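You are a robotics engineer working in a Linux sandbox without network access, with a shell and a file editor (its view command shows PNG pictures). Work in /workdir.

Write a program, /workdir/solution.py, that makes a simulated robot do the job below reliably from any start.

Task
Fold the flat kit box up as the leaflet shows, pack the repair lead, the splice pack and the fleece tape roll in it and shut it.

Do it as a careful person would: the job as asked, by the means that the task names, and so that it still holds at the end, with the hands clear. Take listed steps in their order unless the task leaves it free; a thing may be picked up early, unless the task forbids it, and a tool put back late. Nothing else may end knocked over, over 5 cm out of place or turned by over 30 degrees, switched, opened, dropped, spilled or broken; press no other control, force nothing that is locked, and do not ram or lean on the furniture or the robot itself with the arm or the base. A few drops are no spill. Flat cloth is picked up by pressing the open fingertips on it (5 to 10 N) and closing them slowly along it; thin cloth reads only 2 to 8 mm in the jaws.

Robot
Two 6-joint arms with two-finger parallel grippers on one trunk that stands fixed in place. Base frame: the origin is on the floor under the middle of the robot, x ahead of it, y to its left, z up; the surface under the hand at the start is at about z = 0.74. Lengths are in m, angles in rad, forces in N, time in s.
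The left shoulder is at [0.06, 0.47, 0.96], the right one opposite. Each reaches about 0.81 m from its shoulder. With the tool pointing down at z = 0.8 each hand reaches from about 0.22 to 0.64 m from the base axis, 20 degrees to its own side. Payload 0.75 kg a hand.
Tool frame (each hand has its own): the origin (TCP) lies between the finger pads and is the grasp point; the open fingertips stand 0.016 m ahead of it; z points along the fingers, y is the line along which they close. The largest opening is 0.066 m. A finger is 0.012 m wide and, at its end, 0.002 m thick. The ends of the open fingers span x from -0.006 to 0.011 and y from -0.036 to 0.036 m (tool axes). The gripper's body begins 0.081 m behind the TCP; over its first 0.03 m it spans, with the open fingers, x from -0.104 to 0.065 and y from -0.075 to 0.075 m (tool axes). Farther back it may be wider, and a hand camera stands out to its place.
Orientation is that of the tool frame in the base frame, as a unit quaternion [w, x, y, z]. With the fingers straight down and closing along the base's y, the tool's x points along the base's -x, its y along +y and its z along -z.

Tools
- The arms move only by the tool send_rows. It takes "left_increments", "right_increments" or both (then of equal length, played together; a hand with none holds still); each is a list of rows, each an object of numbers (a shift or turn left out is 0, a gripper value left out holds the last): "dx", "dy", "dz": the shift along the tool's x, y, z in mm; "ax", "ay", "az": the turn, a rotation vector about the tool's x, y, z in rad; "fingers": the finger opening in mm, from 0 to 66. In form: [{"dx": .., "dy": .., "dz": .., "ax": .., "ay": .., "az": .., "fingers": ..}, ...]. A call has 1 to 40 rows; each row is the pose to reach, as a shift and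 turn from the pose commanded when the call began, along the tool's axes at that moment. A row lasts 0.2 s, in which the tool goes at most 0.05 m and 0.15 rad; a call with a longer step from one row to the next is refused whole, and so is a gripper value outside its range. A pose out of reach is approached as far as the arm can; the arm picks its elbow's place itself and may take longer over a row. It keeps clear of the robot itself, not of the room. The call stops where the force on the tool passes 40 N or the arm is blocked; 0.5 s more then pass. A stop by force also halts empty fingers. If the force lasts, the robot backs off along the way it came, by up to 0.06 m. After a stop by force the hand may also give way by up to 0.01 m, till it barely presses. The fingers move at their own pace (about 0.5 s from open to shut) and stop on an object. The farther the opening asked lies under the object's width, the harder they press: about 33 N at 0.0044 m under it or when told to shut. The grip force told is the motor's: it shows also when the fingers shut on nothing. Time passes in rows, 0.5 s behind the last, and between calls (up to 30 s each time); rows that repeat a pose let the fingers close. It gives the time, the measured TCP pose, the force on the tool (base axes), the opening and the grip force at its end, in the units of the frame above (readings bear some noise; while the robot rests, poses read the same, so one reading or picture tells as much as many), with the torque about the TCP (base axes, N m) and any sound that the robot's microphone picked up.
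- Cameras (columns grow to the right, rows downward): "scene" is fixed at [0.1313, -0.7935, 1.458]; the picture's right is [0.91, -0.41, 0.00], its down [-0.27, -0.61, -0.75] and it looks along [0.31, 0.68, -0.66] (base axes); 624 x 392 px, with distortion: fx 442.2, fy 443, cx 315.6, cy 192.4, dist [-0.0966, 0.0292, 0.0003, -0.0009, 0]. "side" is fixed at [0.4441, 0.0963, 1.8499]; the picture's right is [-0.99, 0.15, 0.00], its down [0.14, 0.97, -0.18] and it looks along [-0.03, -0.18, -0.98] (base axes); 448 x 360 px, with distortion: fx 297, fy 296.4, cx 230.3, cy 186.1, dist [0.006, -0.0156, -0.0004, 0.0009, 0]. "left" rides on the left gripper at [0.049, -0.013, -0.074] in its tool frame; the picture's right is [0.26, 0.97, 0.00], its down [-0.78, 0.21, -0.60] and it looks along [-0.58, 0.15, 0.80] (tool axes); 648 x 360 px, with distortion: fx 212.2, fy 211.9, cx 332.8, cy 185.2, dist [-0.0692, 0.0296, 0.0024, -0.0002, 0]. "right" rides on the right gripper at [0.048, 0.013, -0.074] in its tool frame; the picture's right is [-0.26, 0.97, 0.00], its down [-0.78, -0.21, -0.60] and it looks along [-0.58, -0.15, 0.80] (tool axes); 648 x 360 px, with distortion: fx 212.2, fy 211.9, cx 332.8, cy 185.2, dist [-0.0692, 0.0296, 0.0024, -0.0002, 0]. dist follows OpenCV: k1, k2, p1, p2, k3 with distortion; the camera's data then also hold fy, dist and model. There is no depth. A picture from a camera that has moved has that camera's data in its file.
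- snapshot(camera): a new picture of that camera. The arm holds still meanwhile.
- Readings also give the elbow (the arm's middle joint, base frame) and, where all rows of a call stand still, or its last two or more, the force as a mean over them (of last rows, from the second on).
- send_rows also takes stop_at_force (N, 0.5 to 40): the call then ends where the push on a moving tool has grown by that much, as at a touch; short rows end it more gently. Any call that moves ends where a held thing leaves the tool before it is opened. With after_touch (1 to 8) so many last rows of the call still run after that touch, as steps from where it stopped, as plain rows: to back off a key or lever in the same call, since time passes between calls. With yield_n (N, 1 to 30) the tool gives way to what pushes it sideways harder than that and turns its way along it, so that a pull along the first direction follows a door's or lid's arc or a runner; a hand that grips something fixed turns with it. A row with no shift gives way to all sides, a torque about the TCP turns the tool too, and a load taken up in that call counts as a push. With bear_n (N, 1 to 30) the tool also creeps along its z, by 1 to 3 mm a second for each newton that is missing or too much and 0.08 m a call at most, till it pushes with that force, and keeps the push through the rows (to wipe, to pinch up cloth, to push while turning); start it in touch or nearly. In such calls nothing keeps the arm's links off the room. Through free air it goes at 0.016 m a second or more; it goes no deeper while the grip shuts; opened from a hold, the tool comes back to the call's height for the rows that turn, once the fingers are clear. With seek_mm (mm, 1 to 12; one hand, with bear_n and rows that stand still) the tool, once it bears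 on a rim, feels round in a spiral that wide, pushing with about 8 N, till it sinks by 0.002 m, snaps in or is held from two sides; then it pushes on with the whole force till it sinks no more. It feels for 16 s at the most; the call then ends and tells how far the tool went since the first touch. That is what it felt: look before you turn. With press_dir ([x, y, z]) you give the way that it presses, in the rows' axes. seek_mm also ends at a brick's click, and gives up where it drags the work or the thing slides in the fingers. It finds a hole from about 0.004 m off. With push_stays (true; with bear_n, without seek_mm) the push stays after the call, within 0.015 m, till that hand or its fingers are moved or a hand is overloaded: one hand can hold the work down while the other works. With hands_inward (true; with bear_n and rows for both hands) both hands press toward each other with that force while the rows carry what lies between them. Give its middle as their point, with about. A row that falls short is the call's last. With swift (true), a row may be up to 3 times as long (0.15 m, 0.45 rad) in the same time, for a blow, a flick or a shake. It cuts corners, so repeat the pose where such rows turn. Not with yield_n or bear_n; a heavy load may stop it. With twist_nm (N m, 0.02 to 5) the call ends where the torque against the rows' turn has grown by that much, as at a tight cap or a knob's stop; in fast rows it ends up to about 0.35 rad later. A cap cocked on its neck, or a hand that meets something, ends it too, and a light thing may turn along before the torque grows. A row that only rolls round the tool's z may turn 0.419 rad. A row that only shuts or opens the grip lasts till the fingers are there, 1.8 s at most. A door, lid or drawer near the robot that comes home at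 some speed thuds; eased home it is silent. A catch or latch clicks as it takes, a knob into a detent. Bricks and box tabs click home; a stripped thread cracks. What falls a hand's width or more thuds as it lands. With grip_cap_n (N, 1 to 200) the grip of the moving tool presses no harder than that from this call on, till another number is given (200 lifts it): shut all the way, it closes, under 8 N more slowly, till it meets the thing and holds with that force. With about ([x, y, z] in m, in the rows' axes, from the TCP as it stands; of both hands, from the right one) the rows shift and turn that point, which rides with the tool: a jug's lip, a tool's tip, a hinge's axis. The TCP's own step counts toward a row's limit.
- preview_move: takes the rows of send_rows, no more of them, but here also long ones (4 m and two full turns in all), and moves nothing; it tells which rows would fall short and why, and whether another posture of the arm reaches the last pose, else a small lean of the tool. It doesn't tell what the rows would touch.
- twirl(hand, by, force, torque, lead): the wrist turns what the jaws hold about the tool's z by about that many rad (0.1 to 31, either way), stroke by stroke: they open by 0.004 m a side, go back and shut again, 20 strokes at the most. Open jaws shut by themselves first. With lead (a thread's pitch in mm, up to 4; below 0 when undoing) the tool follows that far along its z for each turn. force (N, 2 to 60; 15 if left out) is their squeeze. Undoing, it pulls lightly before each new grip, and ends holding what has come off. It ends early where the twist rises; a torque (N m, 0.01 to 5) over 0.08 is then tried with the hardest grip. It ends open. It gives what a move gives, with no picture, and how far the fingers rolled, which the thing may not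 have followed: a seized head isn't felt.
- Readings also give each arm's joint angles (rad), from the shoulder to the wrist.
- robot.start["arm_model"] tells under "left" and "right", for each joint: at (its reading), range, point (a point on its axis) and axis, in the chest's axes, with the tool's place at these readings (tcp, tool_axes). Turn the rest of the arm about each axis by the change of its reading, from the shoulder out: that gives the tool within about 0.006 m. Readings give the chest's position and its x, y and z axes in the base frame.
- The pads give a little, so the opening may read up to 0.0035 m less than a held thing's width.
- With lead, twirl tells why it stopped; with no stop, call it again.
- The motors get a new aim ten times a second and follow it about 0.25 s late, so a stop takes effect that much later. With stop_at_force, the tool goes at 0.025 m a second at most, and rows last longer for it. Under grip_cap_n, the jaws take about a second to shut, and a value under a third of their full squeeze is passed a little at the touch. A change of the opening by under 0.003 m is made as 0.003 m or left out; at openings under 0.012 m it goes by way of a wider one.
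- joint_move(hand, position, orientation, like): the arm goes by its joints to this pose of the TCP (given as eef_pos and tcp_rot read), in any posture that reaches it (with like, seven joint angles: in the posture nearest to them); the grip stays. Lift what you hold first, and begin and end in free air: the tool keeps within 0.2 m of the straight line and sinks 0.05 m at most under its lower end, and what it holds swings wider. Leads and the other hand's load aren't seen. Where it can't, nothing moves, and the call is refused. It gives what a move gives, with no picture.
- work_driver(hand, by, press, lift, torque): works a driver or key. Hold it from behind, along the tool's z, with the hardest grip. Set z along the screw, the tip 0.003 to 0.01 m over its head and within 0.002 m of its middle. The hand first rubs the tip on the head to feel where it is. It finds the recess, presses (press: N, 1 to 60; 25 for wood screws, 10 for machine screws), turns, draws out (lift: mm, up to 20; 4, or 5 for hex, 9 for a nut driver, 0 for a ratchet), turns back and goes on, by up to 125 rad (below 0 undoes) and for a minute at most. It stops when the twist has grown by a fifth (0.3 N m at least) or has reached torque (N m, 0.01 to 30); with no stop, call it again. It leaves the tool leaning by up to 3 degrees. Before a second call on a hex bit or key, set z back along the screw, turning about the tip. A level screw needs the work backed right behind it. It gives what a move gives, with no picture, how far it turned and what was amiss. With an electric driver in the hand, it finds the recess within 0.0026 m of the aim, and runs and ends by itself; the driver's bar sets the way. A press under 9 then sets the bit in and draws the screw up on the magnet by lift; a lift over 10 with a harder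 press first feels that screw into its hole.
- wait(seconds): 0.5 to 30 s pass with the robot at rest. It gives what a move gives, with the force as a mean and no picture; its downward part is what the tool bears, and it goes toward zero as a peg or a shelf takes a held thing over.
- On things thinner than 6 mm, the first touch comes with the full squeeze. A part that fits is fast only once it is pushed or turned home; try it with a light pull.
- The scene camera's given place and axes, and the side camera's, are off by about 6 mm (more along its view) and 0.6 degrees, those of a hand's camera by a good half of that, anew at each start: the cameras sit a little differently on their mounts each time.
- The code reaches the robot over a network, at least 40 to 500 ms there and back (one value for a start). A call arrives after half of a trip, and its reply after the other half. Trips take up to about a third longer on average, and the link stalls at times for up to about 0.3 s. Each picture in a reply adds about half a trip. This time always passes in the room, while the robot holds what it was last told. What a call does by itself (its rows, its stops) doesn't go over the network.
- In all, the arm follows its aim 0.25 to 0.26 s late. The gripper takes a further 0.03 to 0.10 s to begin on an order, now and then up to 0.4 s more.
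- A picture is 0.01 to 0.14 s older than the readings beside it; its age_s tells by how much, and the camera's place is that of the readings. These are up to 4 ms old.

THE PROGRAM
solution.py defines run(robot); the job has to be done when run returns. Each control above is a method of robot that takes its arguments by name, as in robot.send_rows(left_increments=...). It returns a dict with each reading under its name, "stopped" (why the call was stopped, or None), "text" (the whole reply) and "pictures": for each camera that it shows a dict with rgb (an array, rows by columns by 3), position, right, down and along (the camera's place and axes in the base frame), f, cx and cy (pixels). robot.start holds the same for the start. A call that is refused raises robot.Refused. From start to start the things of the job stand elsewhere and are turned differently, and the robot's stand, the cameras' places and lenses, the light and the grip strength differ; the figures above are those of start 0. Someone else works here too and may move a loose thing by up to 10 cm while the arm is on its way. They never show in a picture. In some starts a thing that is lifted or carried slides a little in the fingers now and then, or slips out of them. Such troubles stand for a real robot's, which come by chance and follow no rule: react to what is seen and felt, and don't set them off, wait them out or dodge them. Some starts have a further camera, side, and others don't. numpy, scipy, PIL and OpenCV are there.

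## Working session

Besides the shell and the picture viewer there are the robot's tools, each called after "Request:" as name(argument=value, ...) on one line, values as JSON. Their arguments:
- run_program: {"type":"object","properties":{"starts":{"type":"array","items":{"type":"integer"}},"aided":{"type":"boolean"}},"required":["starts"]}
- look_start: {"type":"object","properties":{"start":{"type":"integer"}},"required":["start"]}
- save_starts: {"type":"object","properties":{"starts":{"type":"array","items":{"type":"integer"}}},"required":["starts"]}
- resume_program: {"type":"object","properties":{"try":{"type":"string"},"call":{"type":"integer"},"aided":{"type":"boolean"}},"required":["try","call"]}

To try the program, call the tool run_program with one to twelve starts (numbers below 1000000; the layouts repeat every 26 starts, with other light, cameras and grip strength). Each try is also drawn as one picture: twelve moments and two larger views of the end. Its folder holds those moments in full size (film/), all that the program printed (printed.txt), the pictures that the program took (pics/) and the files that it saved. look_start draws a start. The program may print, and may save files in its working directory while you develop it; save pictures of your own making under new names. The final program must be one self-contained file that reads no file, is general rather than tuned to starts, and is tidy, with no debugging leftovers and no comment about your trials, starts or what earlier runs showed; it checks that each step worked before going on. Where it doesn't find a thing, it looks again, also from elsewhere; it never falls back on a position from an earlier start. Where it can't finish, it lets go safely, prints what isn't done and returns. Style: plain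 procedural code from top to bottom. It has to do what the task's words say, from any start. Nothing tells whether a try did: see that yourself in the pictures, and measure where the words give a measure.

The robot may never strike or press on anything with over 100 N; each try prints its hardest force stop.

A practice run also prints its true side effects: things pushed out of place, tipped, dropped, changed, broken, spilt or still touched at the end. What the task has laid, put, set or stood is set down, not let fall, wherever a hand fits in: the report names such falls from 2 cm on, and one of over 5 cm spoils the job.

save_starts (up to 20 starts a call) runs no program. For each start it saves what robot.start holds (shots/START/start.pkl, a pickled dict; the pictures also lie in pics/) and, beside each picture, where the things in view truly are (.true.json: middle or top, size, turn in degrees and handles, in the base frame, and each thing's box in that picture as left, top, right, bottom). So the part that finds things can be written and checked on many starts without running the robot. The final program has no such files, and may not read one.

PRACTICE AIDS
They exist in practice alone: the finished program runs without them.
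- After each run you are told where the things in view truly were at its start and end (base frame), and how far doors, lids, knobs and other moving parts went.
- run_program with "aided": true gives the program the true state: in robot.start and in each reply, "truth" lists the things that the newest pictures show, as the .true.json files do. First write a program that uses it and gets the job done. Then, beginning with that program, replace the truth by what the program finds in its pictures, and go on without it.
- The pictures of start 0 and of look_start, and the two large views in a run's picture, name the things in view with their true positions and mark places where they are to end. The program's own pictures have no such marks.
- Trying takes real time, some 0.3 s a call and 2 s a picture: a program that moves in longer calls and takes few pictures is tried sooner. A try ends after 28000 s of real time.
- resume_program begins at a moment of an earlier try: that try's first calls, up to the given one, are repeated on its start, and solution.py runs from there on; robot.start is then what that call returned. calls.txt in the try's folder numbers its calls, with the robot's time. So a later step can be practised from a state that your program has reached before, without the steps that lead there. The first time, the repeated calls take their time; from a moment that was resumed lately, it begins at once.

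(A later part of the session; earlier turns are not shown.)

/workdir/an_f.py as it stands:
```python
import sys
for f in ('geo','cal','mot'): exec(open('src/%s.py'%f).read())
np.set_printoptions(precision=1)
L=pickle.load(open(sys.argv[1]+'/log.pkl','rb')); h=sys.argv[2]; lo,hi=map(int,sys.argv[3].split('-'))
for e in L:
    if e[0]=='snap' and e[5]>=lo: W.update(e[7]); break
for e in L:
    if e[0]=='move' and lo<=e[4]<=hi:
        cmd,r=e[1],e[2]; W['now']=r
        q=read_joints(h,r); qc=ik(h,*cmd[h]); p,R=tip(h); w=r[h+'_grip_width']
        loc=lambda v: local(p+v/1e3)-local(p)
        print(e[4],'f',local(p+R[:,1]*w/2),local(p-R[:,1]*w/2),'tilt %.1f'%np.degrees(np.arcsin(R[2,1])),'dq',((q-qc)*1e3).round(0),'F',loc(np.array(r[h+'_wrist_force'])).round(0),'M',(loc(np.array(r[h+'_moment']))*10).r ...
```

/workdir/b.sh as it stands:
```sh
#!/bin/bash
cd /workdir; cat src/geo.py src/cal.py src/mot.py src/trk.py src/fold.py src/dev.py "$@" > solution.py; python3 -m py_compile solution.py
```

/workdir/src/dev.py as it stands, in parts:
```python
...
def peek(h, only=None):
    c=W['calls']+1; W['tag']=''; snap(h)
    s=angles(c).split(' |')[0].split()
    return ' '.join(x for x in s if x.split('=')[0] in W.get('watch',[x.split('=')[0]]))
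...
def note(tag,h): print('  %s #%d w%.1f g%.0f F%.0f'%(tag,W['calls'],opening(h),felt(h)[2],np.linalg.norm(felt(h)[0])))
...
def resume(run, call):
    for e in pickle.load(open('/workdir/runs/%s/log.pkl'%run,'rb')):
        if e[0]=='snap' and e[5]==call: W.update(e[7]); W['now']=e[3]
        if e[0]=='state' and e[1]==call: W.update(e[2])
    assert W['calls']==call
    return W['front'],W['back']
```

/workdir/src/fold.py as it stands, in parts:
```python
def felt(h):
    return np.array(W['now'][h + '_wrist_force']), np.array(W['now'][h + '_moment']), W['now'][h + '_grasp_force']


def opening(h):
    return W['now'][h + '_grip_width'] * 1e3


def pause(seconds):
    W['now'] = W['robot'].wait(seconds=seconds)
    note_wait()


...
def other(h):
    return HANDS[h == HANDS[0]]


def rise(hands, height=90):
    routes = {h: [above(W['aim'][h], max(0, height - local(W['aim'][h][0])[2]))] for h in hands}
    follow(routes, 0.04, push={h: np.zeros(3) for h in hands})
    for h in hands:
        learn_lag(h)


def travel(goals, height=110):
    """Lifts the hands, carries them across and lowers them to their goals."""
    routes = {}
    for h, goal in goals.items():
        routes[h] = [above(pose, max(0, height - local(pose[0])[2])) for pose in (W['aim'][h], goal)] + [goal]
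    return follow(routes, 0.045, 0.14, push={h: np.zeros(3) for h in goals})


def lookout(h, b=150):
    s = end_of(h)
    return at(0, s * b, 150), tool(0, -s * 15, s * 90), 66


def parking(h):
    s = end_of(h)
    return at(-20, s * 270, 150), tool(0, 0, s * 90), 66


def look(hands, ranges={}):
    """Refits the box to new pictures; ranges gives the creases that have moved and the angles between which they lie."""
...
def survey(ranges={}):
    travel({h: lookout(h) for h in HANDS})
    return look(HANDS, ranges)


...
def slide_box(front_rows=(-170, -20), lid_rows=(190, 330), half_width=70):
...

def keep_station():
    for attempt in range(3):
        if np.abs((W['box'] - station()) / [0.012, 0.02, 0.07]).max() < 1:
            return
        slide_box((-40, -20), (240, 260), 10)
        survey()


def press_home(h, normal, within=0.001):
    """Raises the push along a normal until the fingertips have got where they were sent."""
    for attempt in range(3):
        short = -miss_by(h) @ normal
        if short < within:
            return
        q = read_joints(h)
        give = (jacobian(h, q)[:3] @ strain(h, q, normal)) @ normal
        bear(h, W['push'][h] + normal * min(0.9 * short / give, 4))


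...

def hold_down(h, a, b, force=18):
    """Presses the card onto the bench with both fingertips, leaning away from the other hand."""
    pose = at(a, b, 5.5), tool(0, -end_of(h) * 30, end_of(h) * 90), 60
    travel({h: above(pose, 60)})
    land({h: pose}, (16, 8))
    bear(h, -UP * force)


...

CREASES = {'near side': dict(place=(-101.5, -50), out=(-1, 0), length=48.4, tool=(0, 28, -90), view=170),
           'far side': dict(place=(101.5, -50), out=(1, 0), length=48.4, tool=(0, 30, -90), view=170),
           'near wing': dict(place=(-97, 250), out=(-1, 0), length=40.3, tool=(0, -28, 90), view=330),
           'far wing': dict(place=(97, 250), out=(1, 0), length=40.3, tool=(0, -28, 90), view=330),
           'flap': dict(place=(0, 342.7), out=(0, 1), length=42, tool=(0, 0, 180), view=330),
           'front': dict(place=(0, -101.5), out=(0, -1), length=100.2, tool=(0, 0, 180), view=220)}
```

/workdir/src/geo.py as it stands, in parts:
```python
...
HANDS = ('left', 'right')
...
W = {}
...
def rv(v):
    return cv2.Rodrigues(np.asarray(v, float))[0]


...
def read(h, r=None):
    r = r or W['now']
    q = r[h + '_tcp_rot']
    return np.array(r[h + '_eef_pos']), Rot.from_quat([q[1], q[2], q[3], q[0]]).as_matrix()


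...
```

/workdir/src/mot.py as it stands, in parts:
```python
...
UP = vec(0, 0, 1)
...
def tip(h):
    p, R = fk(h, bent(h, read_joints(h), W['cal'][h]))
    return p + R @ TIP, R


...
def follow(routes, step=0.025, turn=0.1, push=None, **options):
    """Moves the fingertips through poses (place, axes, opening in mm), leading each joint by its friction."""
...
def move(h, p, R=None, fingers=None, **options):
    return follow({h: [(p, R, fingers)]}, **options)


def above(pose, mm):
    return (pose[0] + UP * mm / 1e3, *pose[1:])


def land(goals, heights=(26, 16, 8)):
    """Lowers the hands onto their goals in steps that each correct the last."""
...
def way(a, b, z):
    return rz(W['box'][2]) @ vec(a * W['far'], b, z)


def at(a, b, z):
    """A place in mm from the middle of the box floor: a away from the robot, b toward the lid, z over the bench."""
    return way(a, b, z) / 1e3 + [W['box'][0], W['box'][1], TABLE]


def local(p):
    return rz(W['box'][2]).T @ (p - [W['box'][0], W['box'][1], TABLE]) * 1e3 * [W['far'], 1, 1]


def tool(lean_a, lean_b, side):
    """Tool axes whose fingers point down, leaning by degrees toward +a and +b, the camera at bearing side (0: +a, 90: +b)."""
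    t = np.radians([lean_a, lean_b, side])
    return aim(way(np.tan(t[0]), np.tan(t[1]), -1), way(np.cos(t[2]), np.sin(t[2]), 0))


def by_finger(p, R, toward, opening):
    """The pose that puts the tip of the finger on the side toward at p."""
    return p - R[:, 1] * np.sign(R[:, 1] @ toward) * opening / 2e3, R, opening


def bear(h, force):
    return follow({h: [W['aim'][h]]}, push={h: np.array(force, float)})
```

Request:
resume_program(try="038_start0", call=302, aided=true)

```text
start 0: the program ran to its end; ended at 553 s after 25 calls; force stops 0; side effects: none; picture: runs/039_start0/film.png
truly, at the start (base frame, m): flat kit box middle [0.423, -0.054, 0.741], turned -179.0 degrees; repair lead middle [0.415, 0.324, 0.75], turned -129.0 degrees; flat kit box inside top [0.423, -0.056, 0.743], turned -179.0 degrees; splice pack middle [0.558, 0.316, 0.751], turned 127.0 degrees; fleece tape roll middle [0.518, -0.493, 0.749], turned 78.0 degrees; flat kit box inner wall middle [0.42, 0.126, 0.741], turned to 0.0 degrees (shut 90.0, open 0.0); flat kit box wall top middle [0.42, 0.099, 0.741], turned to -0.0 degrees (shut 90.0, open 0.0); flat kit box front wall middle [0.421, 0.072, 0.741], turned to -0.0 degrees (shut 90.0, open 0.0); flat kit box right front ear middle [0.295, 0.071, 0.741], turned to -0.0 degrees (shut 90.0, open 0.0); flat kit box left front ear middle [0.546, 0.076, 0.741], turned to -0.0 degrees (shut 90.0, open 0.0); flat kit box right back ear middle [0.3, -0.182, 0.741], turned to 0.0 degrees (shut 90.0, open 0.0); flat kit box right side middle [0.297, -0.057, 0.741], turned to 0.0 degrees (shut 90.0, open 0.0); flat kit box back wall middle [0.426, -0.18, 0.741], turned to -0.0 degrees (shut 90.0,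 open 0.0); flat kit box right lid wing middle [0.312, -0.306, 0.741], turned to 0.0 degrees (shut 90.0, open 0.0); flat kit box left side middle [0.549, -0.052, 0.741], turned to 0.0 degrees (shut 90.0, open 0.0); flat kit box lid middle [0.428, -0.3, 0.741], turned to 0.0 degrees (shut 90.0, open 0.0)
truly, at the end (base frame, m): flat kit box middle [0.399, 0.007, 0.741], turned 179.0 degrees; repair lead middle [0.415, 0.324, 0.75], turned -129.0 degrees; flat kit box inside top [0.399, 0.005, 0.743], turned 179.0 degrees; splice pack middle [0.558, 0.316, 0.751], turned 127.0 degrees; fleece tape roll middle [0.518, -0.493, 0.749], turned 78.0 degrees; flat kit box wall top middle [0.401, 0.105, 0.79], turned to 79.6 degrees (shut 90.0, open 0.0); flat kit box front wall middle [0.401, 0.108, 0.766], turned to 89.5 degrees (shut 90.0, open 0.0); flat kit box inner wall middle [0.401, 0.101, 0.767], turned to 99.4 degrees (shut 90.0, open 0.0); flat kit box left back ear middle [0.472, -0.096, 0.766], turned to 83.8 degrees (shut 90.0, open 0.0); flat kit box back wall middle [0.396, -0.119, 0.742], turned to 0.0 degrees (shut 90.0, open 0.0); flat kit box right back ear middle [0.322, -0.093, 0.765], turned to 83.7 degrees (shut 90.0, open 0.0); flat kit box left front ear middle [0.473, 0.103, 0.766], turned to 89.6 degrees (shut 90.0, open 0.0); flat kit box lid middle [0.393, -0.24, 0.742], turned to -0.0 degrees (shut 90.0, open 0.0); flat kit box left side middle [0.501, 0.004, 0.766], turned to 88.8 degrees (shut 90.0, open 0.0); flat kit box right side middle [0.298, 0.009, 0.766], turned to 91.0 degrees (shut 90.0, open 0.0); flat kit box left lid wing middle [0.509, -0.245, 0.742], turned to 0.5 degrees (shut 90.0, open 0.0)
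truly, parts that move: flat kit box inner wall turns from 90 (shut) to 0 (open) degrees: 0 at the start, 0 to 108.9 on the way, 99.4 at the end; flat kit box wall top turns from 90 (shut) to 0 (open) degrees: -0 at the start, -0 to 97.8 on the way, 79.6 at the end; flat kit box front wall turns from 90 (shut) to 0 (open) degrees: -0 at the start, -0 to 90.5 on the way, 89.5 at the end; flat kit box right front ear turns from 90 (shut) to 0 (open) degrees: -0 at the start, -0 to -0 on the way, -0 at the end; flat kit box left front ear turns from 90 (shut) to 0 (open) degrees: -0 at the start, -0 to 89.6 on the way, 89.6 at the end; flat kit box right back ear turns from 90 (shut) to 0 (open) degrees: 0 at the start, 0 to 83.8 on the way, 83.7 at the end; flat kit box right side turns from 90 (shut) to 0 (open) degrees: 0 at the start, 0 to 91 on the way, 91 at the end; flat kit box back wall turns from 90 (shut) to 0 (open) degrees: -0 at the start, -0.7 to -0 on the way, 0 at the end
  lean 8 Fs=88 Ns=91 fw=90 in=108 top=70 #304 w10.9 g33 F19
  lean 10 Fs=88 Ns=91 fw=90 in=109 top=69 #306 w10.9 g33 F18
  lean 12 Fs=88 Ns=91 fw=90 in=108 top=68 #308 w11.8 g33 F18
  lean 6 Fs=88 Ns=91 fw=90 in=108 top=70 #310 w9.9 g33 F23
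  lean 2 Fs=88 Ns=91 fw=90 in=109 top=70 #312 w9.3 g33 F22
  lean -2 Fs=89 Ns=91 fw=90 in=105 top=75 #314 w8.4 g33 F18
  call 315 heard: click, click
  lean -6 Fs=89 Ns=91 fw=90 in=101 top=80 #316 w9.0 g33 F25
  lean -10 Fs=89 Ns=91 fw=90 in=100 top=80 #318 w9.9 g33 F24
  open Fs=89 Ns=91 fw=90 in=99 top=80 #321 w30.1 g0 F5
  resync [-13. -29. -11.   1.   5.  43.] #322 w29.8 g0 F9
fit #325 q0.61 406 8 179.1 d7 1 0.1
end #327 Fbe=84 Ffe=90 Fs=89 Nbe=84 Ns=91 fw=90 in=99 top=80 |399 7 741 179 t0
```

```bash
cd /workdir
cat an_lay.py; python3 - <<'EOF'
import json,glob,numpy as np
for s in range(26):
    T={}
    for f in glob.glob('shots/%d/**/*.true.json'%s,recursive=True):
        d=json.load(open(f))
        for t in (d if isinstance(d,list) else d.get('things',d)): T[t['name']]=t
    o='%2d'%s
    for n in ('flat kit box','repair lead','splice pack','fleece tape roll'):
        t=T.get(n); o+=' | %4.0f %4.0f %4.0f'%(t['centre'][0]*1e3,t['centre'][1]*1e3,t['yaw']) if t else ' |      -        '
    print(o,[k for k in T if not k.startswith(('flat kit','repair','splice','fleece'))])
EOF
```

```text
import json,glob,pickle,cv2,numpy as np
for f in ('geo','cal'): exec(open('src/%s.py'%f).read())
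ims=[]
for s in range(26):
    S=pickle.load(open('shots/%d/start.pkl'%s,'rb'))
    T={}
    for f in glob.glob('shots/%d/pics/*.true.json'%s):
        t=json.load(open(f)); t=t if isinstance(t,list) else t['things']
        T.update({x['name']:x for x in t})
    X,Y=np.meshgrid(np.arange(0.85,0.15,-0.004),np.arange(0.7,-0.7,-0.004),indexing='ij')
    G=np.stack([X,Y,0*X+TABLE],-1)
    n='side' if 'side' in S['pictures'] else 'scene'
    pic=prepare(S['pictures'][n],n,S); c,R=pic['told']; q=(G-c)@R; uv=project(pic,q)
    im=np.ascontiguousarray(sample(pic['rgb'],uv)[...,::-1]*in_view(pic,q,uv)[...,None]).astype(np.uint8)
    px=lambda p:np.round(np.c_[(0.7-p[:,1])/0.004,(0.85-p[:,0])/0.004]).astype(np.int32)
    b=T['flat kit box']; yaw=np.pi if abs(b['yaw'])>90 else 0
    cv2.polylines(im,[px(OUTLINE@rz(yaw)[:2,:2].T+[0.41,0])],True,(0,0,255),1)
    for k,t in T.items():
        if 'flat kit' not in k:
            a,bb=t['size'][:2]; P=np.array([[a,bb],[a,-bb],[-a,-bb],[-a,bb]])/2@rz(np.radians(t['yaw']))[:2,:2].T+t['centre'][:2]
            cv2.polylines(im,[px(P)],True,(0,255,255),1)
    cv2.putText(im,str(s),(4,16),0,0.6,(0,255,0),2); ims.append(im)
while len(ims)%4: ims.append(ims[0]*0)
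cv2.imwrite('v/a.jpg',np.vstack([np.hstack(ims[i:i+4]) for i in range(0,len(ims),4)]))
 0 |  423  -54 -179 |  415  324 -129 |  558  316  127 |  518 -493   78 []
 1 |  447   64  170 |  434  308 -168 |  662  283   -5 |  374 -411  -35 []
 2 |  433   74  149 |  427  407  -69 |  662  346   88 |  498 -409  -33 []
 3 |  447  177  166 |  337  400   61 |  569  456  167 |  436 -308   92 []
 4 |  429   88  178 |  377  385  107 |  652  447 -143 |  464 -412  -22 []
 5 |  379   47 -177 |  352  390   31 |  516  372   28 |  380 -417  105 []
 6 |  422   -7  178 |  487  392  -32 |  550  283    5 |  373 -490 -101 []
 7 |  461  111 -171 |  391  460   71 |  501  474  141 |  514 -356  143 []
 8 |  457 -111   36 |  344  404  124 |  474  462 -110 |  457 -417   39 []
 9 |  404  144 -176 |  404  470   87 |  727  320 -109 |  558 -323   -8 []
10 |  495  -48    5 |  441  443 -164 |  644  406  166 |  535 -428 -154 []
11 |  445  111  161 |  361  432 -170 |  651  460   76 |  471 -293   35 []
12 |  403  143  159 |  589  449   13 |  329  453  126 |  473 -420   28 []
13 |  489   14  175 |  644  325   -1 |  448  341  167 |  561 -529 -141 []
14 |  488   23  166 |  338  304   79 |  618  282  -45 |  571 -482   54 []
15 |  471   46 -178 |  360  432 -108 |  634  454  158 |  329 -409  -38 []
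16 |  412  199  169 |  400  540  107 |  598  429  -45 |  446 -381   82 []
17 |  504  216  174 |  731  407  -68 |  610  496  124 |  628 -367  -52 []
18 |  461   86  154 |  386  356 -122 |  614  340 -151 |  453 -506   57 []
19 |  415   74  149 |  460  403  179 |  579  333  -19 |  375 -357  -12 []
20 |  457  -30   15 |  386  474   90 |  588  538   83 |  549 -311   19 []
21 |  445  118  176 |  413  462   59 |  585  389  142 |  688 -223  -24 []
22 |  431   30 -169 |  462  407  -80 |  329  299  135 |  341 -488  -92 []
23 |  362  101  165 |  249  460  -85 |  478  419  -88 |  629 -327 -174 []
24 |  432  109  180 |  423  432   95 |  274  353  102 |  488 -409    3 []
25 |  432  194  160 |  559  466  134 |  351  483   76 |  512 -281  -92 []
```

```bash
cd /workdir && cat > src/e22.py <<'EOF'
CR = {'near side': dict(place=(-101.5, -50), out=(-1, 0), length=48.4, tool=(0, 0, -90), view=150),
      'far side': dict(place=(101.5, -80), out=(1, 0), length=48.4, tool=(0, 12, -90), view=150),
      'near wing': dict(place=(-97, 270), out=(-1, 0), length=40.3, tool=(0, 0, 90), view=330),
      'far wing': dict(place=(97, 295), out=(1, 0), length=40.3, tool=(0, 0, 90), view=330)}
def jaws(crease, tilt, width, inset):
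    out, upright = way(*crease['out'], 0), tool(*crease['tool'])
    R = rv(np.cross(out, UP) * np.radians(tilt)) @ upright
    return by_finger(at(*crease['place'], 3 + 5 * abs(upright[2, 0])) - out * inset / 1e3, R, -out, width)
def fz(h,c):
    out=way(*c['out'],0); p,R=tip(h); y=R[:,1]*np.sign(R[:,1]@out)
    return local(p-y*opening(h)/2e3), local(p+y*opening(h)/2e3), np.degrees(np.arcsin(y[2])), felt(h)[1]@np.cross(out,UP)
def scan(h,n):
    c=CR[n]; ins=60-c['length']
    travel({h:above(jaws(c,-7,66,ins),60)},80); land({h:above(jaws(c,-7,66,ins),5)})
    s=n
    for t in (-7,-6,-5,-4,-3,-2,-1,0,1,0,-1,-2,-3,-4,-5):
        follow({h:[above(jaws(c,t,66,ins),max(0,-3-66*np.sin(np.radians(t))))]},push={h:-UP*18})
        a,b,tt,m=fz(h,c); s+='\n %d: %.1f z1 %.1f z2 %.1f m %.2f x %.1f'%(t,tt,a[2],b[2],m,a[0])
    print(s); rise([h])
def main():
    F,L=resume('029_start0',35)
    travel({L:parking(L)})
    scan(F,'near side'); scan(F,'far side')
    travel({F:parking(F)})
    scan(L,'near wing'); scan(L,'far wing')
EOF
./b.sh src/e22.py
```

```text
(no output)
```

Request:
resume_program(try="029_start0", call=35, aided=true)

```text
start 0: the program ran to its end; ended at 153 s after 86 calls; force stops 0; side effects: none; picture: runs/040_start0/film.png
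truly, at the start (base frame, m): flat kit box middle [0.423, -0.054, 0.741], turned -179.0 degrees; repair lead middle [0.415, 0.324, 0.75], turned -129.0 degrees; flat kit box inside top [0.423, -0.056, 0.743], turned -179.0 degrees; splice pack middle [0.558, 0.316, 0.751], turned 127.0 degrees; fleece tape roll middle [0.518, -0.493, 0.749], turned 78.0 degrees; flat kit box inner wall middle [0.42, 0.126, 0.741], turned to 0.0 degrees (shut 90.0, open 0.0); flat kit box wall top middle [0.42, 0.099, 0.741], turned to -0.0 degrees (shut 90.0, open 0.0); flat kit box front wall middle [0.421, 0.072, 0.741], turned to -0.0 degrees (shut 90.0, open 0.0); flat kit box right front ear middle [0.295, 0.071, 0.741], turned to -0.0 degrees (shut 90.0, open 0.0); flat kit box left front ear middle [0.546, 0.076, 0.741], turned to -0.0 degrees (shut 90.0, open 0.0); flat kit box right back ear middle [0.3, -0.182, 0.741], turned to 0.0 degrees (shut 90.0, open 0.0); flat kit box right side middle [0.297, -0.057, 0.741], turned to 0.0 degrees (shut 90.0, open 0.0); flat kit box back wall middle [0.426, -0.18, 0.741], turned to -0.0 degrees (shut 90.0, open 0.0); flat kit box right lid wing middle [0.312, -0.306, 0.741], turned to 0.0 degrees (shut 90.0, open 0.0); flat kit box left side middle [0.549, -0.052, 0.741], turned to 0.0 degrees (shut 90.0, open 0.0); flat kit box lid middle [0.428, -0.3, 0.741], turned to 0.0 degrees (shut 90.0, open 0.0)
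truly, at the end (base frame, m): flat kit box middle [0.391, 0.013, 0.742], turned 180.0 degrees; repair lead middle [0.415, 0.324, 0.75], turned -129.0 degrees; flat kit box inside top [0.391, 0.012, 0.743], turned 180.0 degrees; splice pack middle [0.558, 0.316, 0.751], turned 127.0 degrees; fleece tape roll middle [0.518, -0.493, 0.749], turned 78.0 degrees; flat kit box left lid wing middle [0.506, -0.236, 0.742], turned to 0.2 degrees (shut 90.0, open 0.0); flat kit box lid middle [0.391, -0.233, 0.741], turned to 0.0 degrees (shut 90.0, open 0.0); flat kit box lid flap middle [0.391, -0.349, 0.742], turned to 0.3 degrees (shut 90.0, open 0.0); flat kit box left back ear middle [0.516, -0.112, 0.742], turned to 0.0 degrees (shut 90.0, open 0.0); flat kit box inner wall middle [0.391, 0.193, 0.742], turned to 0.1 degrees (shut 90.0, open 0.0); flat kit box wall top middle [0.391, 0.166, 0.742], turned to -0.1 degrees (shut 90.0, open 0.0); flat kit box back wall middle [0.391, -0.112, 0.742], turned to -0.0 degrees (shut 90.0, open 0.0); flat kit box front wall middle [0.391, 0.139, 0.742], turned to 0.3 degrees (shut 90.0, open 0.0); flat kit box right front ear middle [0.265, 0.141, 0.742], turned to 0.0 degrees (shut 90.0, open 0.0); flat kit box right lid wing middle [0.275, -0.236, 0.742], turned to 0.2 degrees (shut 90.0, open 0.0); flat kit box left front ear middle [0.516, 0.141, 0.742], turned to 0.0 degrees (shut 90.0, open 0.0)
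truly, parts that move: flat kit box inner wall turns from 90 (shut) to 0 (open) degrees: 0 at the start, 0 to 0.1 on the way, 0.1 at the end; flat kit box wall top turns from 90 (shut) to 0 (open) degrees: -0 at the start, -0.1 to -0 on the way, -0.1 at the end; flat kit box front wall turns from 90 (shut) to 0 (open) degrees: -0 at the start, -0 to 0.3 on the way, 0.3 at the end; flat kit box right front ear turns from 90 (shut) to 0 (open) degrees: -0 at the start, -0 to -0 on the way, 0 at the end; flat kit box left front ear turns from 90 (shut) to 0 (open) degrees: -0 at the start, -0 to -0 on the way, 0 at the end; flat kit box right back ear turns from 90 (shut) to 0 (open) degrees: 0 at the start, 0 to 0 on the way, 0 at the end; flat kit box right side turns from 90 (shut) to 0 (open) degrees: 0 at the start, 0 to 0 on the way, 0 at the end; flat kit box back wall turns from 90 (shut) to 0 (open) degrees: -0 at the start, -0 to -0 on the way, -0 at the end
near side
 -7: -7.1 z1 2.1 z2 -6.0 m -0.49 x -88.3
 -6: -6.2 z1 2.4 z2 -4.8 m -0.69 x -87.9
 -5: -5.4 z1 2.8 z2 -3.4 m -0.79 x -88.1
 -4: -4.4 z1 3.0 z2 -2.0 m -0.82 x -88.2
 -3: -3.4 z1 2.4 z2 -1.5 m -0.88 x -88.3
 -2: -2.4 z1 2.7 z2 -0.0 m -0.83 x -88.3
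 -1: -1.5 z1 2.3 z2 0.6 m -0.85 x -88.4
 0: -0.4 z1 2.7 z2 2.2 m -1.01 x -87.4
 1: 0.5 z1 2.8 z2 3.4 m -0.86 x -88.1
 0: -0.4 z1 2.7 z2 2.2 m -0.32 x -87.7
 -1: -1.4 z1 2.9 z2 1.3 m -0.24 x -88.5
 -2: -2.3 z1 2.5 z2 -0.2 m -0.01 x -88.4
 -3: -3.3 z1 2.5 z2 -1.2 m -0.13 x -88.5
 -4: -4.3 z1 3.2 z2 -1.7 m -0.23 x -88.3
 -5: -5.1 z1 2.4 z2 -3.5 m -0.18 x -88.9
far side
 -7: -6.7 z1 7.9 z2 0.2 m 0.47 x 91.2
 -6: -5.7 z1 7.0 z2 0.5 m 0.32 x 90.4
 -5: -4.6 z1 6.0 z2 0.7 m 0.31 x 90.9
 -4: -3.5 z1 5.1 z2 1.1 m 0.36 x 90.4
 -3: -2.7 z1 3.9 z2 0.8 m 0.32 x 90.3
 -2: -1.9 z1 3.6 z2 1.4 m -0.63 x 90.5
 -1: -1.1 z1 4.4 z2 3.2 m -0.62 x 91.0
 0: 0.1 z1 3.6 z2 3.7 m -0.64 x 90.4
 1: 1.0 z1 3.6 z2 4.8 m -0.66 x 90.2
 0: -0.1 z1 3.8 z2 3.7 m 0.02 x 90.7
 -1: -1.6 z1 4.0 z2 2.2 m -0.07 x 90.1
 -2: -2.4 z1 3.3 z2 0.6 m 0.58 x 90.2
 -3: -2.9 z1 5.2 z2 1.9 m 0.93 x 90.7
 -4: -4.2 z1 5.7 z2 0.9 m 0.87 x 90.5
 -5: -4.7 z1 6.5 z2 1.1 m 0.92 x 90.7
near wing
 -7: -6.8 z1 7.0 z2 -0.7 m 1.01 x -77.6
 -6: -6.0 z1 6.6 z2 -0.2 m 0.16 x -77.3
 -5: -5.0 z1 5.8 z2 0.0 m 0.19 x -77.1
 -4: -4.1 z1 4.2 z2 -0.4 m 0.14 x -77.0
 -3: -3.1 z1 3.2 z2 -0.3 m 0.16 x -76.9
 -2: -2.2 z1 2.8 z2 0.3 m -0.89 x -76.3
 -1: -1.0 z1 2.5 z2 1.4 m -0.85 x -77.1
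 0: -0.2 z1 2.8 z2 2.6 m -0.87 x -76.5
 1: 0.9 z1 3.1 z2 4.2 m -0.86 x -77.2
 0: -0.1 z1 3.1 z2 3.0 m -0.06 x -76.8
 -1: -1.0 z1 2.8 z2 1.6 m 0.05 x -77.3
 -2: -1.8 z1 2.4 z2 0.3 m 0.07 x -77.9
 -3: -2.9 z1 2.5 z2 -0.8 m 0.09 x -78.1
 -4: -3.6 z1 2.4 z2 -1.8 m 0.06 x -79.2
 -5: -4.7 z1 2.4 z2 -3.0 m 0.11 x -80.5
far wing
 -7: -6.6 z1 8.9 z2 1.4 m 0.96 x 79.3
 -6: -5.7 z1 7.8 z2 1.3 m 0.25 x 78.9
 -5: -4.8 z1 7.2 z2 1.8 m 0.28 x 79.2
 -4: -3.9 z1 5.8 z2 1.4 m 0.31 x 78.4
 -3: -3.0 z1 4.4 z2 1.0 m 0.31 x 77.8
 -2: -1.8 z1 3.9 z2 1.8 m -0.79 x 77.9
 -1: -1.1 z1 3.9 z2 2.7 m -0.78 x 78.1
 0: -0.1 z1 3.7 z2 3.5 m -0.75 x 77.8
 1: 0.9 z1 3.6 z2 4.7 m -0.80 x 77.8
 0: 0.1 z1 4.3 z2 4.4 m -0.15 x 77.9
 -1: -0.8 z1 4.3 z2 3.3 m -0.11 x 77.9
 -2: -1.9 z1 3.7 z2 1.5 m -0.15 x 77.6
 -3: -2.9 z1 4.6 z2 1.3 m 1.01 x 77.7
 -4: -3.7 z1 5.9 z2 1.7 m 1.03 x 78.7
 -5: -4.8 z1 7.3 z2 1.8 m 0.97 x 78.8
```

```bash
cd /workdir && cp src/fold.py src/fold_sweep.py && python3 - <<'EOF'
s=open('src/fold.py').read()
a=s.index('def press_home'); b=s.index('def hold_down')
new='''def jaws(crease, tilt, width, inset):
    """The pose with one fingertip on the card behind a crease, and the other toward its flap, raised by tilt degrees."""
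    out, upright = way(*crease['out'], 0), tool(*crease['tool'])
    R = rv(np.cross(out, UP) * np.radians(tilt)) @ upright
    return by_finger(at(*crease['place'], 3 + 5 * abs(upright[2, 0])) - out * inset / 1e3, R, -out, width)


def feel_bench(h, crease, width, inset):
    """With the inner finger bearing on the card, tilts the hand till the outer one touches the bench."""
    axis, moments = np.cross(way(*crease['out'], 0), UP), []
    for tilt in np.r_[-0.5, -1, np.arange(-1.5, -5.1, -0.33)]:
        move(h, *jaws(crease, tilt, width, inset))
        moments.append(felt(h)[1] @ axis)
        if len(moments) > 2 and moments[-1] > np.median(moments[1:-1]) + 0.25:
            break
    note('bench %.1f %s' % (tilt, np.round(moments, 2)), h)
    return tilt


def bend(h, name, top):
    """Clamps a flap between its edge and a fingertip that bears on the card behind its crease, and rocks it up."""
    crease, start = CREASES[name], np.radians(max(W['fold'][name], 0))
    length, last = crease['length'], crease['tilt']
    inset = min(60 - length * np.cos(start), 35)
    travel({h: above(jaws(crease, 1, 66, inset), 60)}, 90)
    land({h: jaws(crease, 1, 66, inset)})
    bear(h, -UP * 20)
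    first = feel_bench(h, crease, 66, inset) if start < 0.15 else 0
    t, over = np.radians([last, top - last])
    least = inset * np.cos(t) + 0.5 + (length if over < np.pi / 2 else inset * np.sin(t) / np.sin(over)) * np.cos(over)

    def span(tilt):
        height = inset * np.sin(np.radians(tilt)) + max(length * np.sin(start) - 1.5, 0)
        return inset * np.cos(np.radians(tilt)) + np.sqrt(max(length ** 2 - height ** 2, 0))

    def clamp(tilts, widths):
        route = [(*jaws(crease, tilt, width, inset)[:2], max(widths[-1] - 8, least)) for tilt, width in zip(tilts, widths)]
        follow({h: route}, grip_cap_n=crease['squeeze'])
        note('bend %.0f %.1f %s' % (tilts[-1], widths[-1], peek(other(h))), h)
        return opening(h) - widths[-1]
    slack = clamp([first] * 6, np.linspace(66, span(first) - 1, 6)) - 1
    for tilts in np.split(np.r_[np.linspace(first, 6, 11), np.linspace(8, last, 16)], [11, 15, 19, 23]):
        slack += clamp(tilts, [max(span(tilt) + slack, least) for tilt in tilts])
        if start < 0.15 and felt(h)[2] < 5:
            break
    while start > 0.4 and opening(h) > least + 2:
        if clamp([last] * 3, np.linspace(opening(h), max(opening(h) - 8, least), 3)) > 6:
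            break
    if opening(h) < least + 2 and start > 0.4:
        pause(10)
    follow({h: [jaws(crease, tilts[-1] * 0.9, (opening(h) + 66) / 2, inset), jaws(crease, tilts[-1] * 0.6, 66, inset), jaws(crease, 3, 66, inset)]},
           push={h: -UP * 7})
    rise([h], 70)


def crease_up(h, name, top, enough):
    """Bends a flap far over, so that it springs back to the angle wanted."""
    for attempt in range(6):
        if W['fold'][name] > enough:
            return True
        bend(h, name, top)
        travel({h: lookout(h, CREASES[name]['view'])})
        look([h], {name: (0, 110)})
    return False


'''
s=s[:a]+new+s[b:]
a=s.index('CREASES = {')
s=s[:a]+'''CREASES = {'near side': dict(place=(-101.5, -50), out=(-1, 0), length=48.4, tool=(0, 0, -90), view=150, tilt=45, squeeze=14),
           'far side': dict(place=(101.5, -80), out=(1, 0), length=48.4, tool=(0, 12, -90), view=150, tilt=45, squeeze=14),
           'near wing': dict(place=(-97, 270), out=(-1, 0), length=40.3, tool=(0, 0, 90), view=330, tilt=42, squeeze=14),
           'far wing': dict(place=(97, 295), out=(1, 0), length=40.3, tool=(0, 0, 90), view=330, tilt=42, squeeze=14)}
'''
open('src/fold.py','w').write(s)
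EOF
cat > src/e23.py <<'EOF'
def main():
    F,L=resume('029_start0',35)
    W['watch']=['Ns','Fs','Nlw','Flw']
    travel({L:lookout(L,250)})
    print(crease_up(F,'far side',135,74))
    travel({F:lookout(F,100)})
    print(crease_up(L,'far wing',152,84))
EOF
./b.sh src/e23.py
```

```text
(no output)
```

Request:
resume_program(try="029_start0", call=35, aided=true)

```text
start 0: the program ran to its end; ended at 489 s after 278 calls; force stops 0; side effects: kit box left side is still touched; picture: runs/041_start0/film.png
truly, at the start (base frame, m): flat kit box middle [0.423, -0.054, 0.741], turned -179.0 degrees; repair lead middle [0.415, 0.324, 0.75], turned -129.0 degrees; flat kit box inside top [0.423, -0.056, 0.743], turned -179.0 degrees; splice pack middle [0.558, 0.316, 0.751], turned 127.0 degrees; fleece tape roll middle [0.518, -0.493, 0.749], turned 78.0 degrees; flat kit box inner wall middle [0.42, 0.126, 0.741], turned to 0.0 degrees (shut 90.0, open 0.0); flat kit box wall top middle [0.42, 0.099, 0.741], turned to -0.0 degrees (shut 90.0, open 0.0); flat kit box front wall middle [0.421, 0.072, 0.741], turned to -0.0 degrees (shut 90.0, open 0.0); flat kit box right front ear middle [0.295, 0.071, 0.741], turned to -0.0 degrees (shut 90.0, open 0.0); flat kit box left front ear middle [0.546, 0.076, 0.741], turned to -0.0 degrees (shut 90.0, open 0.0); flat kit box right back ear middle [0.3, -0.182, 0.741], turned to 0.0 degrees (shut 90.0, open 0.0); flat kit box right side middle [0.297, -0.057, 0.741], turned to 0.0 degrees (shut 90.0, open 0.0); flat kit box back wall middle [0.426, -0.18, 0.741], turned to -0.0 degrees (shut 90.0, open 0.0); flat kit box right lid wing middle [0.312, -0.306, 0.741], turned to 0.0 degrees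 (shut 90.0, open 0.0); flat kit box left side middle [0.549, -0.052, 0.741], turned to 0.0 degrees (shut 90.0, open 0.0); flat kit box lid middle [0.428, -0.3, 0.741], turned to 0.0 degrees (shut 90.0, open 0.0)
truly, at the end (base frame, m): flat kit box middle [0.162, 0.035, 0.193], turned -12.0 degrees; repair lead middle [0.415, 0.324, 0.75], turned -129.0 degrees; flat kit box inside top [0.161, 0.034, 0.193], turned -12.0 degrees; splice pack middle [0.558, 0.316, 0.751], turned 127.0 degrees; fleece tape roll middle [0.518, -0.493, 0.749], turned 78.0 degrees
truly, parts that move: flat kit box inner wall turns from 90 (shut) to 0 (open) degrees: 0 at the start, 0 to 0.1 on the way, 0 at the end; flat kit box wall top turns from 90 (shut) to 0 (open) degrees: -0 at the start, -0.1 to -0 on the way, -0.1 at the end; flat kit box front wall turns from 90 (shut) to 0 (open) degrees: -0 at the start, -0 to 0.4 on the way, 0.1 at the end; flat kit box right front ear turns from 90 (shut) to 0 (open) degrees: -0 at the start, -0 to 0.3 on the way, 0.1 at the end; flat kit box left front ear turns from 90 (shut) to 0 (open) degrees: -0 at the start, -0 to 0.3 on the way, -0 at the end; flat kit box right back ear turns from 90 (shut) to 0 (open) degrees: 0 at the start, 0 to 0 on the way, 0 at the end; flat kit box right side turns from 90 (shut) to 0 (open) degrees: 0 at the start, 0 to 0 on the way, 0 at the end; flat kit box back wall turns from 90 (shut) to 0 (open) degrees: -0 at the start, -0.1 to -0 on the way, -0 at the end
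 Fs=40 #135 w53.0 g4 F18
  bend 6 51.4 Fs=55 #137 w43.7 g0 F22
  bend 15 40.3 Fs=73 #139 w32.9 g0 F20
  bend 25 28.4 Fs=92 #141 w21.1 g1 F18
  bend 35 15.6 Fs=107 #143 w14.9 g0 F22
  bend 45 15.1 Fs=116 #145 w13.9 g0 F25
fit #150 q0.65 342 16 186.6 d9 2 -0.4 fasi 70/69
  bend 0 54.2 Fs=72 #158 w46.5 g0 F16
  bend 6 34.7 Fs=98 #160 w34.4 g12 F21
  bend 15 25.2 Fs=107 #162 w29.1 g8 F19
  bend 25 26.5 Fs=114 #164 w27.6 g3 F14
  bend 35 25.2 Fs=121 #166 w26.4 g0 F26
  bend 45 25.2 Fs=129 #168 w24.2 g0 F28
fit #173 q0.65 335 17 187.6 d9 2 -0.4 fasi 77/129?
False
  bench -2.2 [-0.31 -0.28 -0.22 -0.27  0.6 ] #185 w66.0 g0 F28
  bend -2 59.0 Flw=1 Fs=76 #187 w60.8 g11 F20
  bend 6 60.7 Flw=13 Fs=76 #189 w60.1 g13 F20
  bend 15 59.3 Flw=1 Fs=76 #191 w51.2 g0 F10
fit #195 q0.55 333 17 187.4 d9 3 0.4 fawi 0/1
  bench -2.2 [-0.15 -0.2  -0.2  -0.17  0.06] #206 w65.7 g0 F23
  bend -2 59.0 Flw=3 Fs=76 #208 w55.2 g8 F14
  bend 6 55.1 Flw=13 Fs=76 #210 w53.6 g12 F19
  bend 15 52.8 Flw=6 Fs=76 #212 w44.0 g0 F10
fit #216 q0.52 326 18 186.1 d9 3 0.1 fawi 6/6
  bench -2.2 [-0.22 -0.2  -0.16 -0.16  0.16] #227 w65.7 g0 F22
  bend -2 59.2 Flw=8 Fs=75 #229 w52.7 g4 F10
  bend 6 52.4 Flw=18 Fs=75 #231 w48.0 g9 F18
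  bend 15 47.0 Flw=23 Fs=75 #233 w40.3 g5 F17
  bend 24 38.5 Flw=29 Fs=75 #235 w37.2 g12 F15
  bend 33 34.8 Flw=38 Fs=75 #237 w37.2 g13 F11
  bend 42 34.3 Flw=46 Fs=75 #239 w36.9 g13 F27
fit #243 q0.49 311 17 184.6 d9 2 0.6 fawi 22/20
  bend 0 59.6 Flw=22 Fs=75 #251 w52.7 g5 F13
  bend 6 51.6 Flw=30 Fs=75 #253 w46.2 g5 F16
  bend 15 43.9 Flw=38 Fs=75 #255 w38.4 g5 F15
  bend 24 35.1 Flw=44 Fs=75 #257 w35.0 g12 F13
  bend 33 30.9 Flw=53 Fs=75 #259 w34.7 g12 F25
  bend 42 29.9 Flw=62 Fs=75 #261 w34.7 g13 F27
fit #265 q0.48 292 17 183.4 d10 3 0.4 fawi 24/24
  bend 0 59.6 Flw=25 Fs=75 #273 w54.2 g7 F16
  bend 6 53.0 Flw=35 Fs=75 #275 w46.2 g2 F16
  bend 15 43.6 Flw=44 Fs=75 #277 w36.3 g4 F14
  bend 24 32.7 Flw=53 Fs=75 #279 w31.6 g12 F11
  bend 33 27.1 Flw=63 Fs=75 #281 w31.3 g13 F26
  bend 42 26.0 Flw=71 Fs=75 #283 w31.3 g13 F30
  bend 42 23.3 Flw=72 Fs=75 #285 w31.3 g12 F30
fit #289 q0.51 278 17 181.3 d9 4 0.3 fawi 39/38
  bend 0 60.2 Flw=46 Fs=75 #297 w54.2 g5 F12
  bend 6 51.6 Flw=64 Fs=75 #299 w44.3 g2 F13
  bend 15 39.0 Flw=79 Fs=75 #301 w32.2 g3 F9
  bend 24 24.4 Flw=86 Fs=75 #303 w17.0 g4 F7
  bend 33 14.8 Flw=99 Fs=75 #306 w14.6 g0 F21
  bend 42 14.8 Flw=107 Fs=75 #308 w14.6 g0 F26
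  call 312 heard: thud
fit #313 q0.00 278 17 181.3 d116 -18 -166.7 fawi 90/107?
False
```

```bash
cd /workdir && head -42 runs/041_start0/printed.txt | cut -c1-130; python3 an_f.py runs/041_start0 right 245-288 | cut -c1-150
```

```text
  bench -2.5 [-0.06 -0.1  -0.1  -0.05  0.15  0.9 ] #48 w65.7 g0 F32
  bend -2 59.0  #50 w53.9 g9 F32
  bend 6 53.8 Fs=9 #52 w52.7 g12 F29
  bend 15 52.3 Fs=18 #54 w51.5 g11 F26
  bend 25 50.7 Fs=3 #56 w40.6 g0 F23
fit #60 q0.69 393 16 181.5 d10 1 -0.5 fasi 5/3?
  bench -1.8 [-0.04 -0.05 -0.1   0.28] #70 w65.4 g0 F27
  bend -2 59.1 Fs=4 #72 w53.9 g9 F29
  bend 6 53.7 Fs=12 #74 w46.8 g4 F26
fit #78 q0.70 381 17 183.0 d9 2 -0.0 fasi 6/12?
  bench -1.5 [-0.17 -0.11  0.26] #87 w65.7 g0 F30
  bend -2 59.2 Fs=7 #89 w53.6 g9 F26
  bend 6 53.4 Fs=14 #91 w49.3 g9 F24
  bend 15 48.7 Fs=22 #93 w45.3 g12 F23
  bend 25 44.3 Fs=32 #95 w44.6 g13 F21
  bend 35 43.2 Fs=42 #97 w44.0 g11 F17
  bend 45 42.3 Fs=52 #99 w43.7 g13 F28
fit #103 q0.67 371 17 184.0 d10 3 0.0 fasi 23/52?
  bend 0 59.6 Fs=23 #111 w53.3 g8 F23
  bend 6 52.5 Fs=31 #113 w45.6 g5 F22
  bend 15 44.0 Fs=41 #115 w40.0 g14 F21
  bend 25 37.7 Fs=51 #117 w39.7 g13 F20
  bend 35 36.9 Fs=61 #119 w39.7 g13 F13
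  bend 45 36.6 Fs=70 #121 w39.4 g12 F26
  bend 45 31.4 Fs=71 #123 w39.4 g12 F26
fit #127 q0.66 358 17 184.9 d10 2 -0.1 fasi 36/71?
  bend 0 60.0 Fs=40 #135 w53.0 g4 F18
  bend 6 51.4 Fs=55 #137 w43.7 g0 F22
  bend 15 40.3 Fs=73 #139 w32.9 g0 F20
  bend 25 28.4 Fs=92 #141 w21.1 g1 F18
  bend 35 15.6 Fs=107 #143 w14.9 g0 F22
  bend 45 15.1 Fs=116 #145 w13.9 g0 F25
fit #150 q0.65 342 16 186.6 d9 2 -0.4 fasi 70/69
  bend 0 54.2 Fs=72 #158 w46.5 g0 F16
  bend 6 34.7 Fs=98 #160 w34.4 g12 F21
  bend 15 25.2 Fs=107 #162 w29.1 g8 F19
  bend 25 26.5 Fs=114 #164 w27.6 g3 F14
  bend 35 25.2 Fs=121 #166 w26.4 g0 F26
  bend 45 25.2 Fs=129 #168 w24.2 g0 F28
fit #173 q0.65 335 17 187.6 d9 2 -0.4 fasi 77/129?
False
  bench -2.2 [-0.31 -0.28 -0.22 -0.27  0.6 ] #185 w66.0 g0 F28
245 f [ 75.7 295.4  29.9] [141.7 295.4  31.4] tilt -1.2 dq [ -5.  -8. -15.  13.  11. -15.] F [ 3. -1.  5.] M [-1. -2. -0.] w66.0 g0 
246 f [ 73.9 294.3  19.1] [139.9 294.2  20.6] tilt -1.3 dq [ -3. -11.  -8.  13.   1. -14.] F [ 3. -0.  5.] M [-1. -3. -0.] w66.0 g0 
247 f [ 72.6 295.9  10.7] [138.6 296.2  11.5] tilt -0.7 dq [  3. -10.   0.   7.  10.  -3.] F [-11.   3.   4.] M [-0. -3. -0.] w66.0 g0 
248 f [ 74.5 295.3   3.5] [140.5 295.5   4.5] tilt -0.8 dq [ 3. -9. -6.  7. 16. -3.] F [-10.   3.   8.] M [-2. -4.  1.] w66.0 g0 
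249 f [ 75.6 295.8   3.4] [141.5 295.6   4.6] tilt -1.1 dq [  1. -42. -26.   7.  11. -10.] F [10. -4. 27.] M [ -2. -12.   0.] w66.0 g0 
250 f [ 79.  295.3   3.6] [131.7 295.3   3.9] tilt -0.3 dq [ -3.  -2. -22.   8.   7.  -7.] F [11. -3.  5.] M [-0. -4. -0.] w52.7 g5 
252 f [ 76.9 295.7   2.9] [122.9 295.8   7.7] tilt -6.0 dq [ -6.   0. -21.  13.   4. -11.] F [14. -5.  5.] M [-1. -5. -1.] w46.2 g5 
254 f [ 76.4 296.1   3.2] [113.6 296.6  12.9] tilt -14.6 dq [ -6.   1. -24.   9.   5.  -2.] F [14. -3.  4.] M [-0. -4. -2.] w38.4 g5 
256 f [ 74.6 295.4   4.3] [106.7 295.9  18.4] tilt -23.7 dq [ -8.  -3. -25.  33.   6. -29.] F [12. -3.  5.] M [-2. -2. -3.] w35.0 g12 
258 f [ 73.1 295.5   4.3] [102.3 296.1  23. ] tilt -32.6 dq [-11. -51. -24.  23.   3. -20.] F [ 2.  4. 24.] M [ 1. -6. -1.] w34.7 g12 
260 f [ 72.5 295.6   4.6] [ 98.5 296.2  27.6] tilt -41.5 dq [-11. -57. -22.  10.   8. -11.] F [ 4.  4. 27.] M [ 2. -6.  1.] w34.7 g13 
262 f [ 73.7 295.6   4.2] [139.6 295.1   7.5] tilt -2.8 dq [  5. -24.  -4.   4.   7. -10.] F [-12.   5.  16.] M [-1. -2.  1.] w66.0 g0 
263 f [ 75.5 294.3  69.4] [141.4 294.4  73.1] tilt -3.3 dq [ 5. 31. -1.  5. -1. -1.] F [ 0. -0. -8.] M [ 2.  2. -0.] w66.0 g0 
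264 f [-31.6 330.4 153.4] [ 34.3 330.6 154.4] tilt -0.9 dq [ 3. 17. -8.  3. -6.  1.] F [11. -4. -4.] M [-0.  3. -1.] w66.0 g0 
266 f [ 47.1 295.3  62.6] [113.  296.2  63.4] tilt -0.7 dq [ -4. -11.  -6.  13.   9. -16.] F [-7.  3.  3.] M [-1. -3. -0.] w66.0 g0 
267 f [ 50.1 293.8  29.7] [116.  294.7  31.1] tilt -1.2 dq [ -4. -11. -12.  14.   5. -17.] F [ 3. -0.  5.] M [-1. -3.  0.] w66.0 g0 
268 f [ 46.7 295.2  18.6] [112.7 296.8  19.3] tilt -0.6 dq [ -3. -10. -10.  12.  11. -10.] F [-2.  2.  5.] M [ 0. -0.  0.] w66.0 g0 
269 f [ 48.3 294.9  10.7] [114.2 295.6  11.8] tilt -1.0 dq [ -3.  -9. -10.  12.   9. -10.] F [-0.  1.  4.] M [ 0. -1. -0.] w66.0 g0 
270 f [ 49.4 293.4   3. ] [115.4 294.7   4.6] tilt -1.4 dq [ -1. -10. -10.  10.   1.  -7.] F [2. 0. 7.] M [-1. -4. -0.] w66.0 g0 
271 f [ 49.7 294.3   3. ] [115.  295.7   4.5] tilt -1.3 dq [ -3. -41. -23.   9.   6.  -7.] F [ 4. -1. 21.] M [ 1. -2.  0.] w65.4 g0 
272 f [ 52.  293.6   3.1] [106.2 294.7   3.5] tilt -0.4 dq [ -3.  -1. -20.  13.   2. -14.] F [14. -5.  4.] M [-1. -4.  0.] w54.2 g7 
274 f [ 52.5 294.9   3.2] [ 98.5 296.    8.1] tilt -6.0 dq [ -6.   3. -26.  16.   7. -14.] F [15. -4.  4.] M [-1. -4. -1.] w46.2 g2 
276 f [ 51.4 295.8   3.7] [ 86.5 297.1  12.7] tilt -14.3 dq [ -8.   3. -27.  27.  11. -20.] F [13. -4.  3.] M [-1. -3. -2.] w36.3 g4 
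278 f [ 48.9 295.4   4.4] [ 77.8 296.7  17.1] tilt -23.6 dq [-10.  -3. -24.  37.   7. -24.] F [10. -3.  4.] M [-2. -2. -4.] w31.6 g12 
280 f [ 48.2 295.3   5.2] [ 74.5 296.7  22.1] tilt -32.7 dq [-14. -51. -26.  24.   5. -15.] F [ 4.  4. 25.] M [ 3. -6. -2.] w31.3 g13 
282 f [ 46.9 294.7   4.9] [ 70.2 296.   25.7] tilt -41.7 dq [-10. -55. -22.  14.  12.  -6.] F [ 4.  4. 30.] M [ 2. -7. -1.] w31.3 g13 
284 f [ 47.4 294.7   5.2] [ 70.7 296.1  26.1] tilt -42.0 dq [-15. -58. -21.   0.  13.   6.] F [ 5.  4. 29.] M [ 1. -6. -2.] w31.3 g12 
286 f [ 46.  296.    3.1] [111.9 297.1   6.4] tilt -2.9 dq [  6. -24.   3.   2.  -1.  -2.] F [-10.   4.  11.] M [ 0. -1.  0.] w66.0 g0 
287 f [ 49.4 295.8  69.4] [115.2 297.2  73.3] tilt -3.3 dq [ 1. 26.  3.  7. -6. -5.] F [ 0.  1. -9.] M [1. 3. 0.] w66.0 g0 
288 f [-58.6 327.8 152.3] [  7.4 329.2 152.5] tilt -0.2 dq [  0.  21. -13.   6.  -1.  -2.] F [12. -5. -4.] M [-0.  3. -1.] w66.0 g0 
```

```bash
cd /workdir
python3 - <<'EOF'
s=open('src/fold.py').read()
a=s.index('    def clamp(tilts'); b=s.index('    if opening(h) < least + 2 and')
new='''    def clamp(tilts, widths):
        route = [(*jaws(crease, tilt, width, inset)[:2], max(widths[-1] - 6, least)) for tilt, width in zip(tilts, widths)]
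        follow({h: route}, grip_cap_n=W['cap'][int(start > 0.2)])
        note('bend %.0f %.1f %s' % (tilts[-1], widths[-1], peek(other(h)) if tilts[-1] == last else ''), h)
        return opening(h) - widths[-1]
    slack = clamp([first] * 7, np.linspace(66, span(first) - 1, 7)) - 1
    for tilts in np.split(np.r_[np.linspace(first, 4, 6), np.linspace(7, last, 12)], [9, 12, 15]):
        slack += clamp(tilts, [max(span(tilt) + slack, least) for tilt in tilts])
    while start > 0.4 and opening(h) > least + 2:
        if clamp([last] * 3, np.linspace(opening(h), max(opening(h) - 6, least), 3)) > 4.5:
            break
'''
s=s[:a]+new+s[b:]
s=s.replace("""        bend(h, name, top)
""","""        keep_station()
        bend(h, name, top)
""").replace("for attempt in range(6):\n        if W['fold'][name] > enough","for attempt in range(8):\n        if W['fold'][name] > enough")
s=s.replace("note('bench %.1f %s' % (tilt, np.round(moments, 2)), h)","note('bench %.1f' % tilt, h)")
s=s.replace("""        slide_box((-40, -20), (240, 260), 10)
        survey()""","""        slide_box((-40, -20), (240, 260), 10)
        survey()
        travel({h: lookout(h, 250 if h == W['back'] else 100) for h in HANDS})""")
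open('src/fold.py','w').write(s)
EOF
cat > src/e23.py <<'EOF'
def main():
    F,L=resume('029_start0',35)
    W['watch']=['Ns','Fs','Nlw','Flw']; W['cap']=(9,7)
    travel({L:lookout(L,200)})
    print(crease_up(F,'far side',135,74))
    travel({F:lookout(F,100)})
    print(crease_up(L,'far wing',152,84))
EOF
./b.sh src/e23.py
```

```text
(no output)
```

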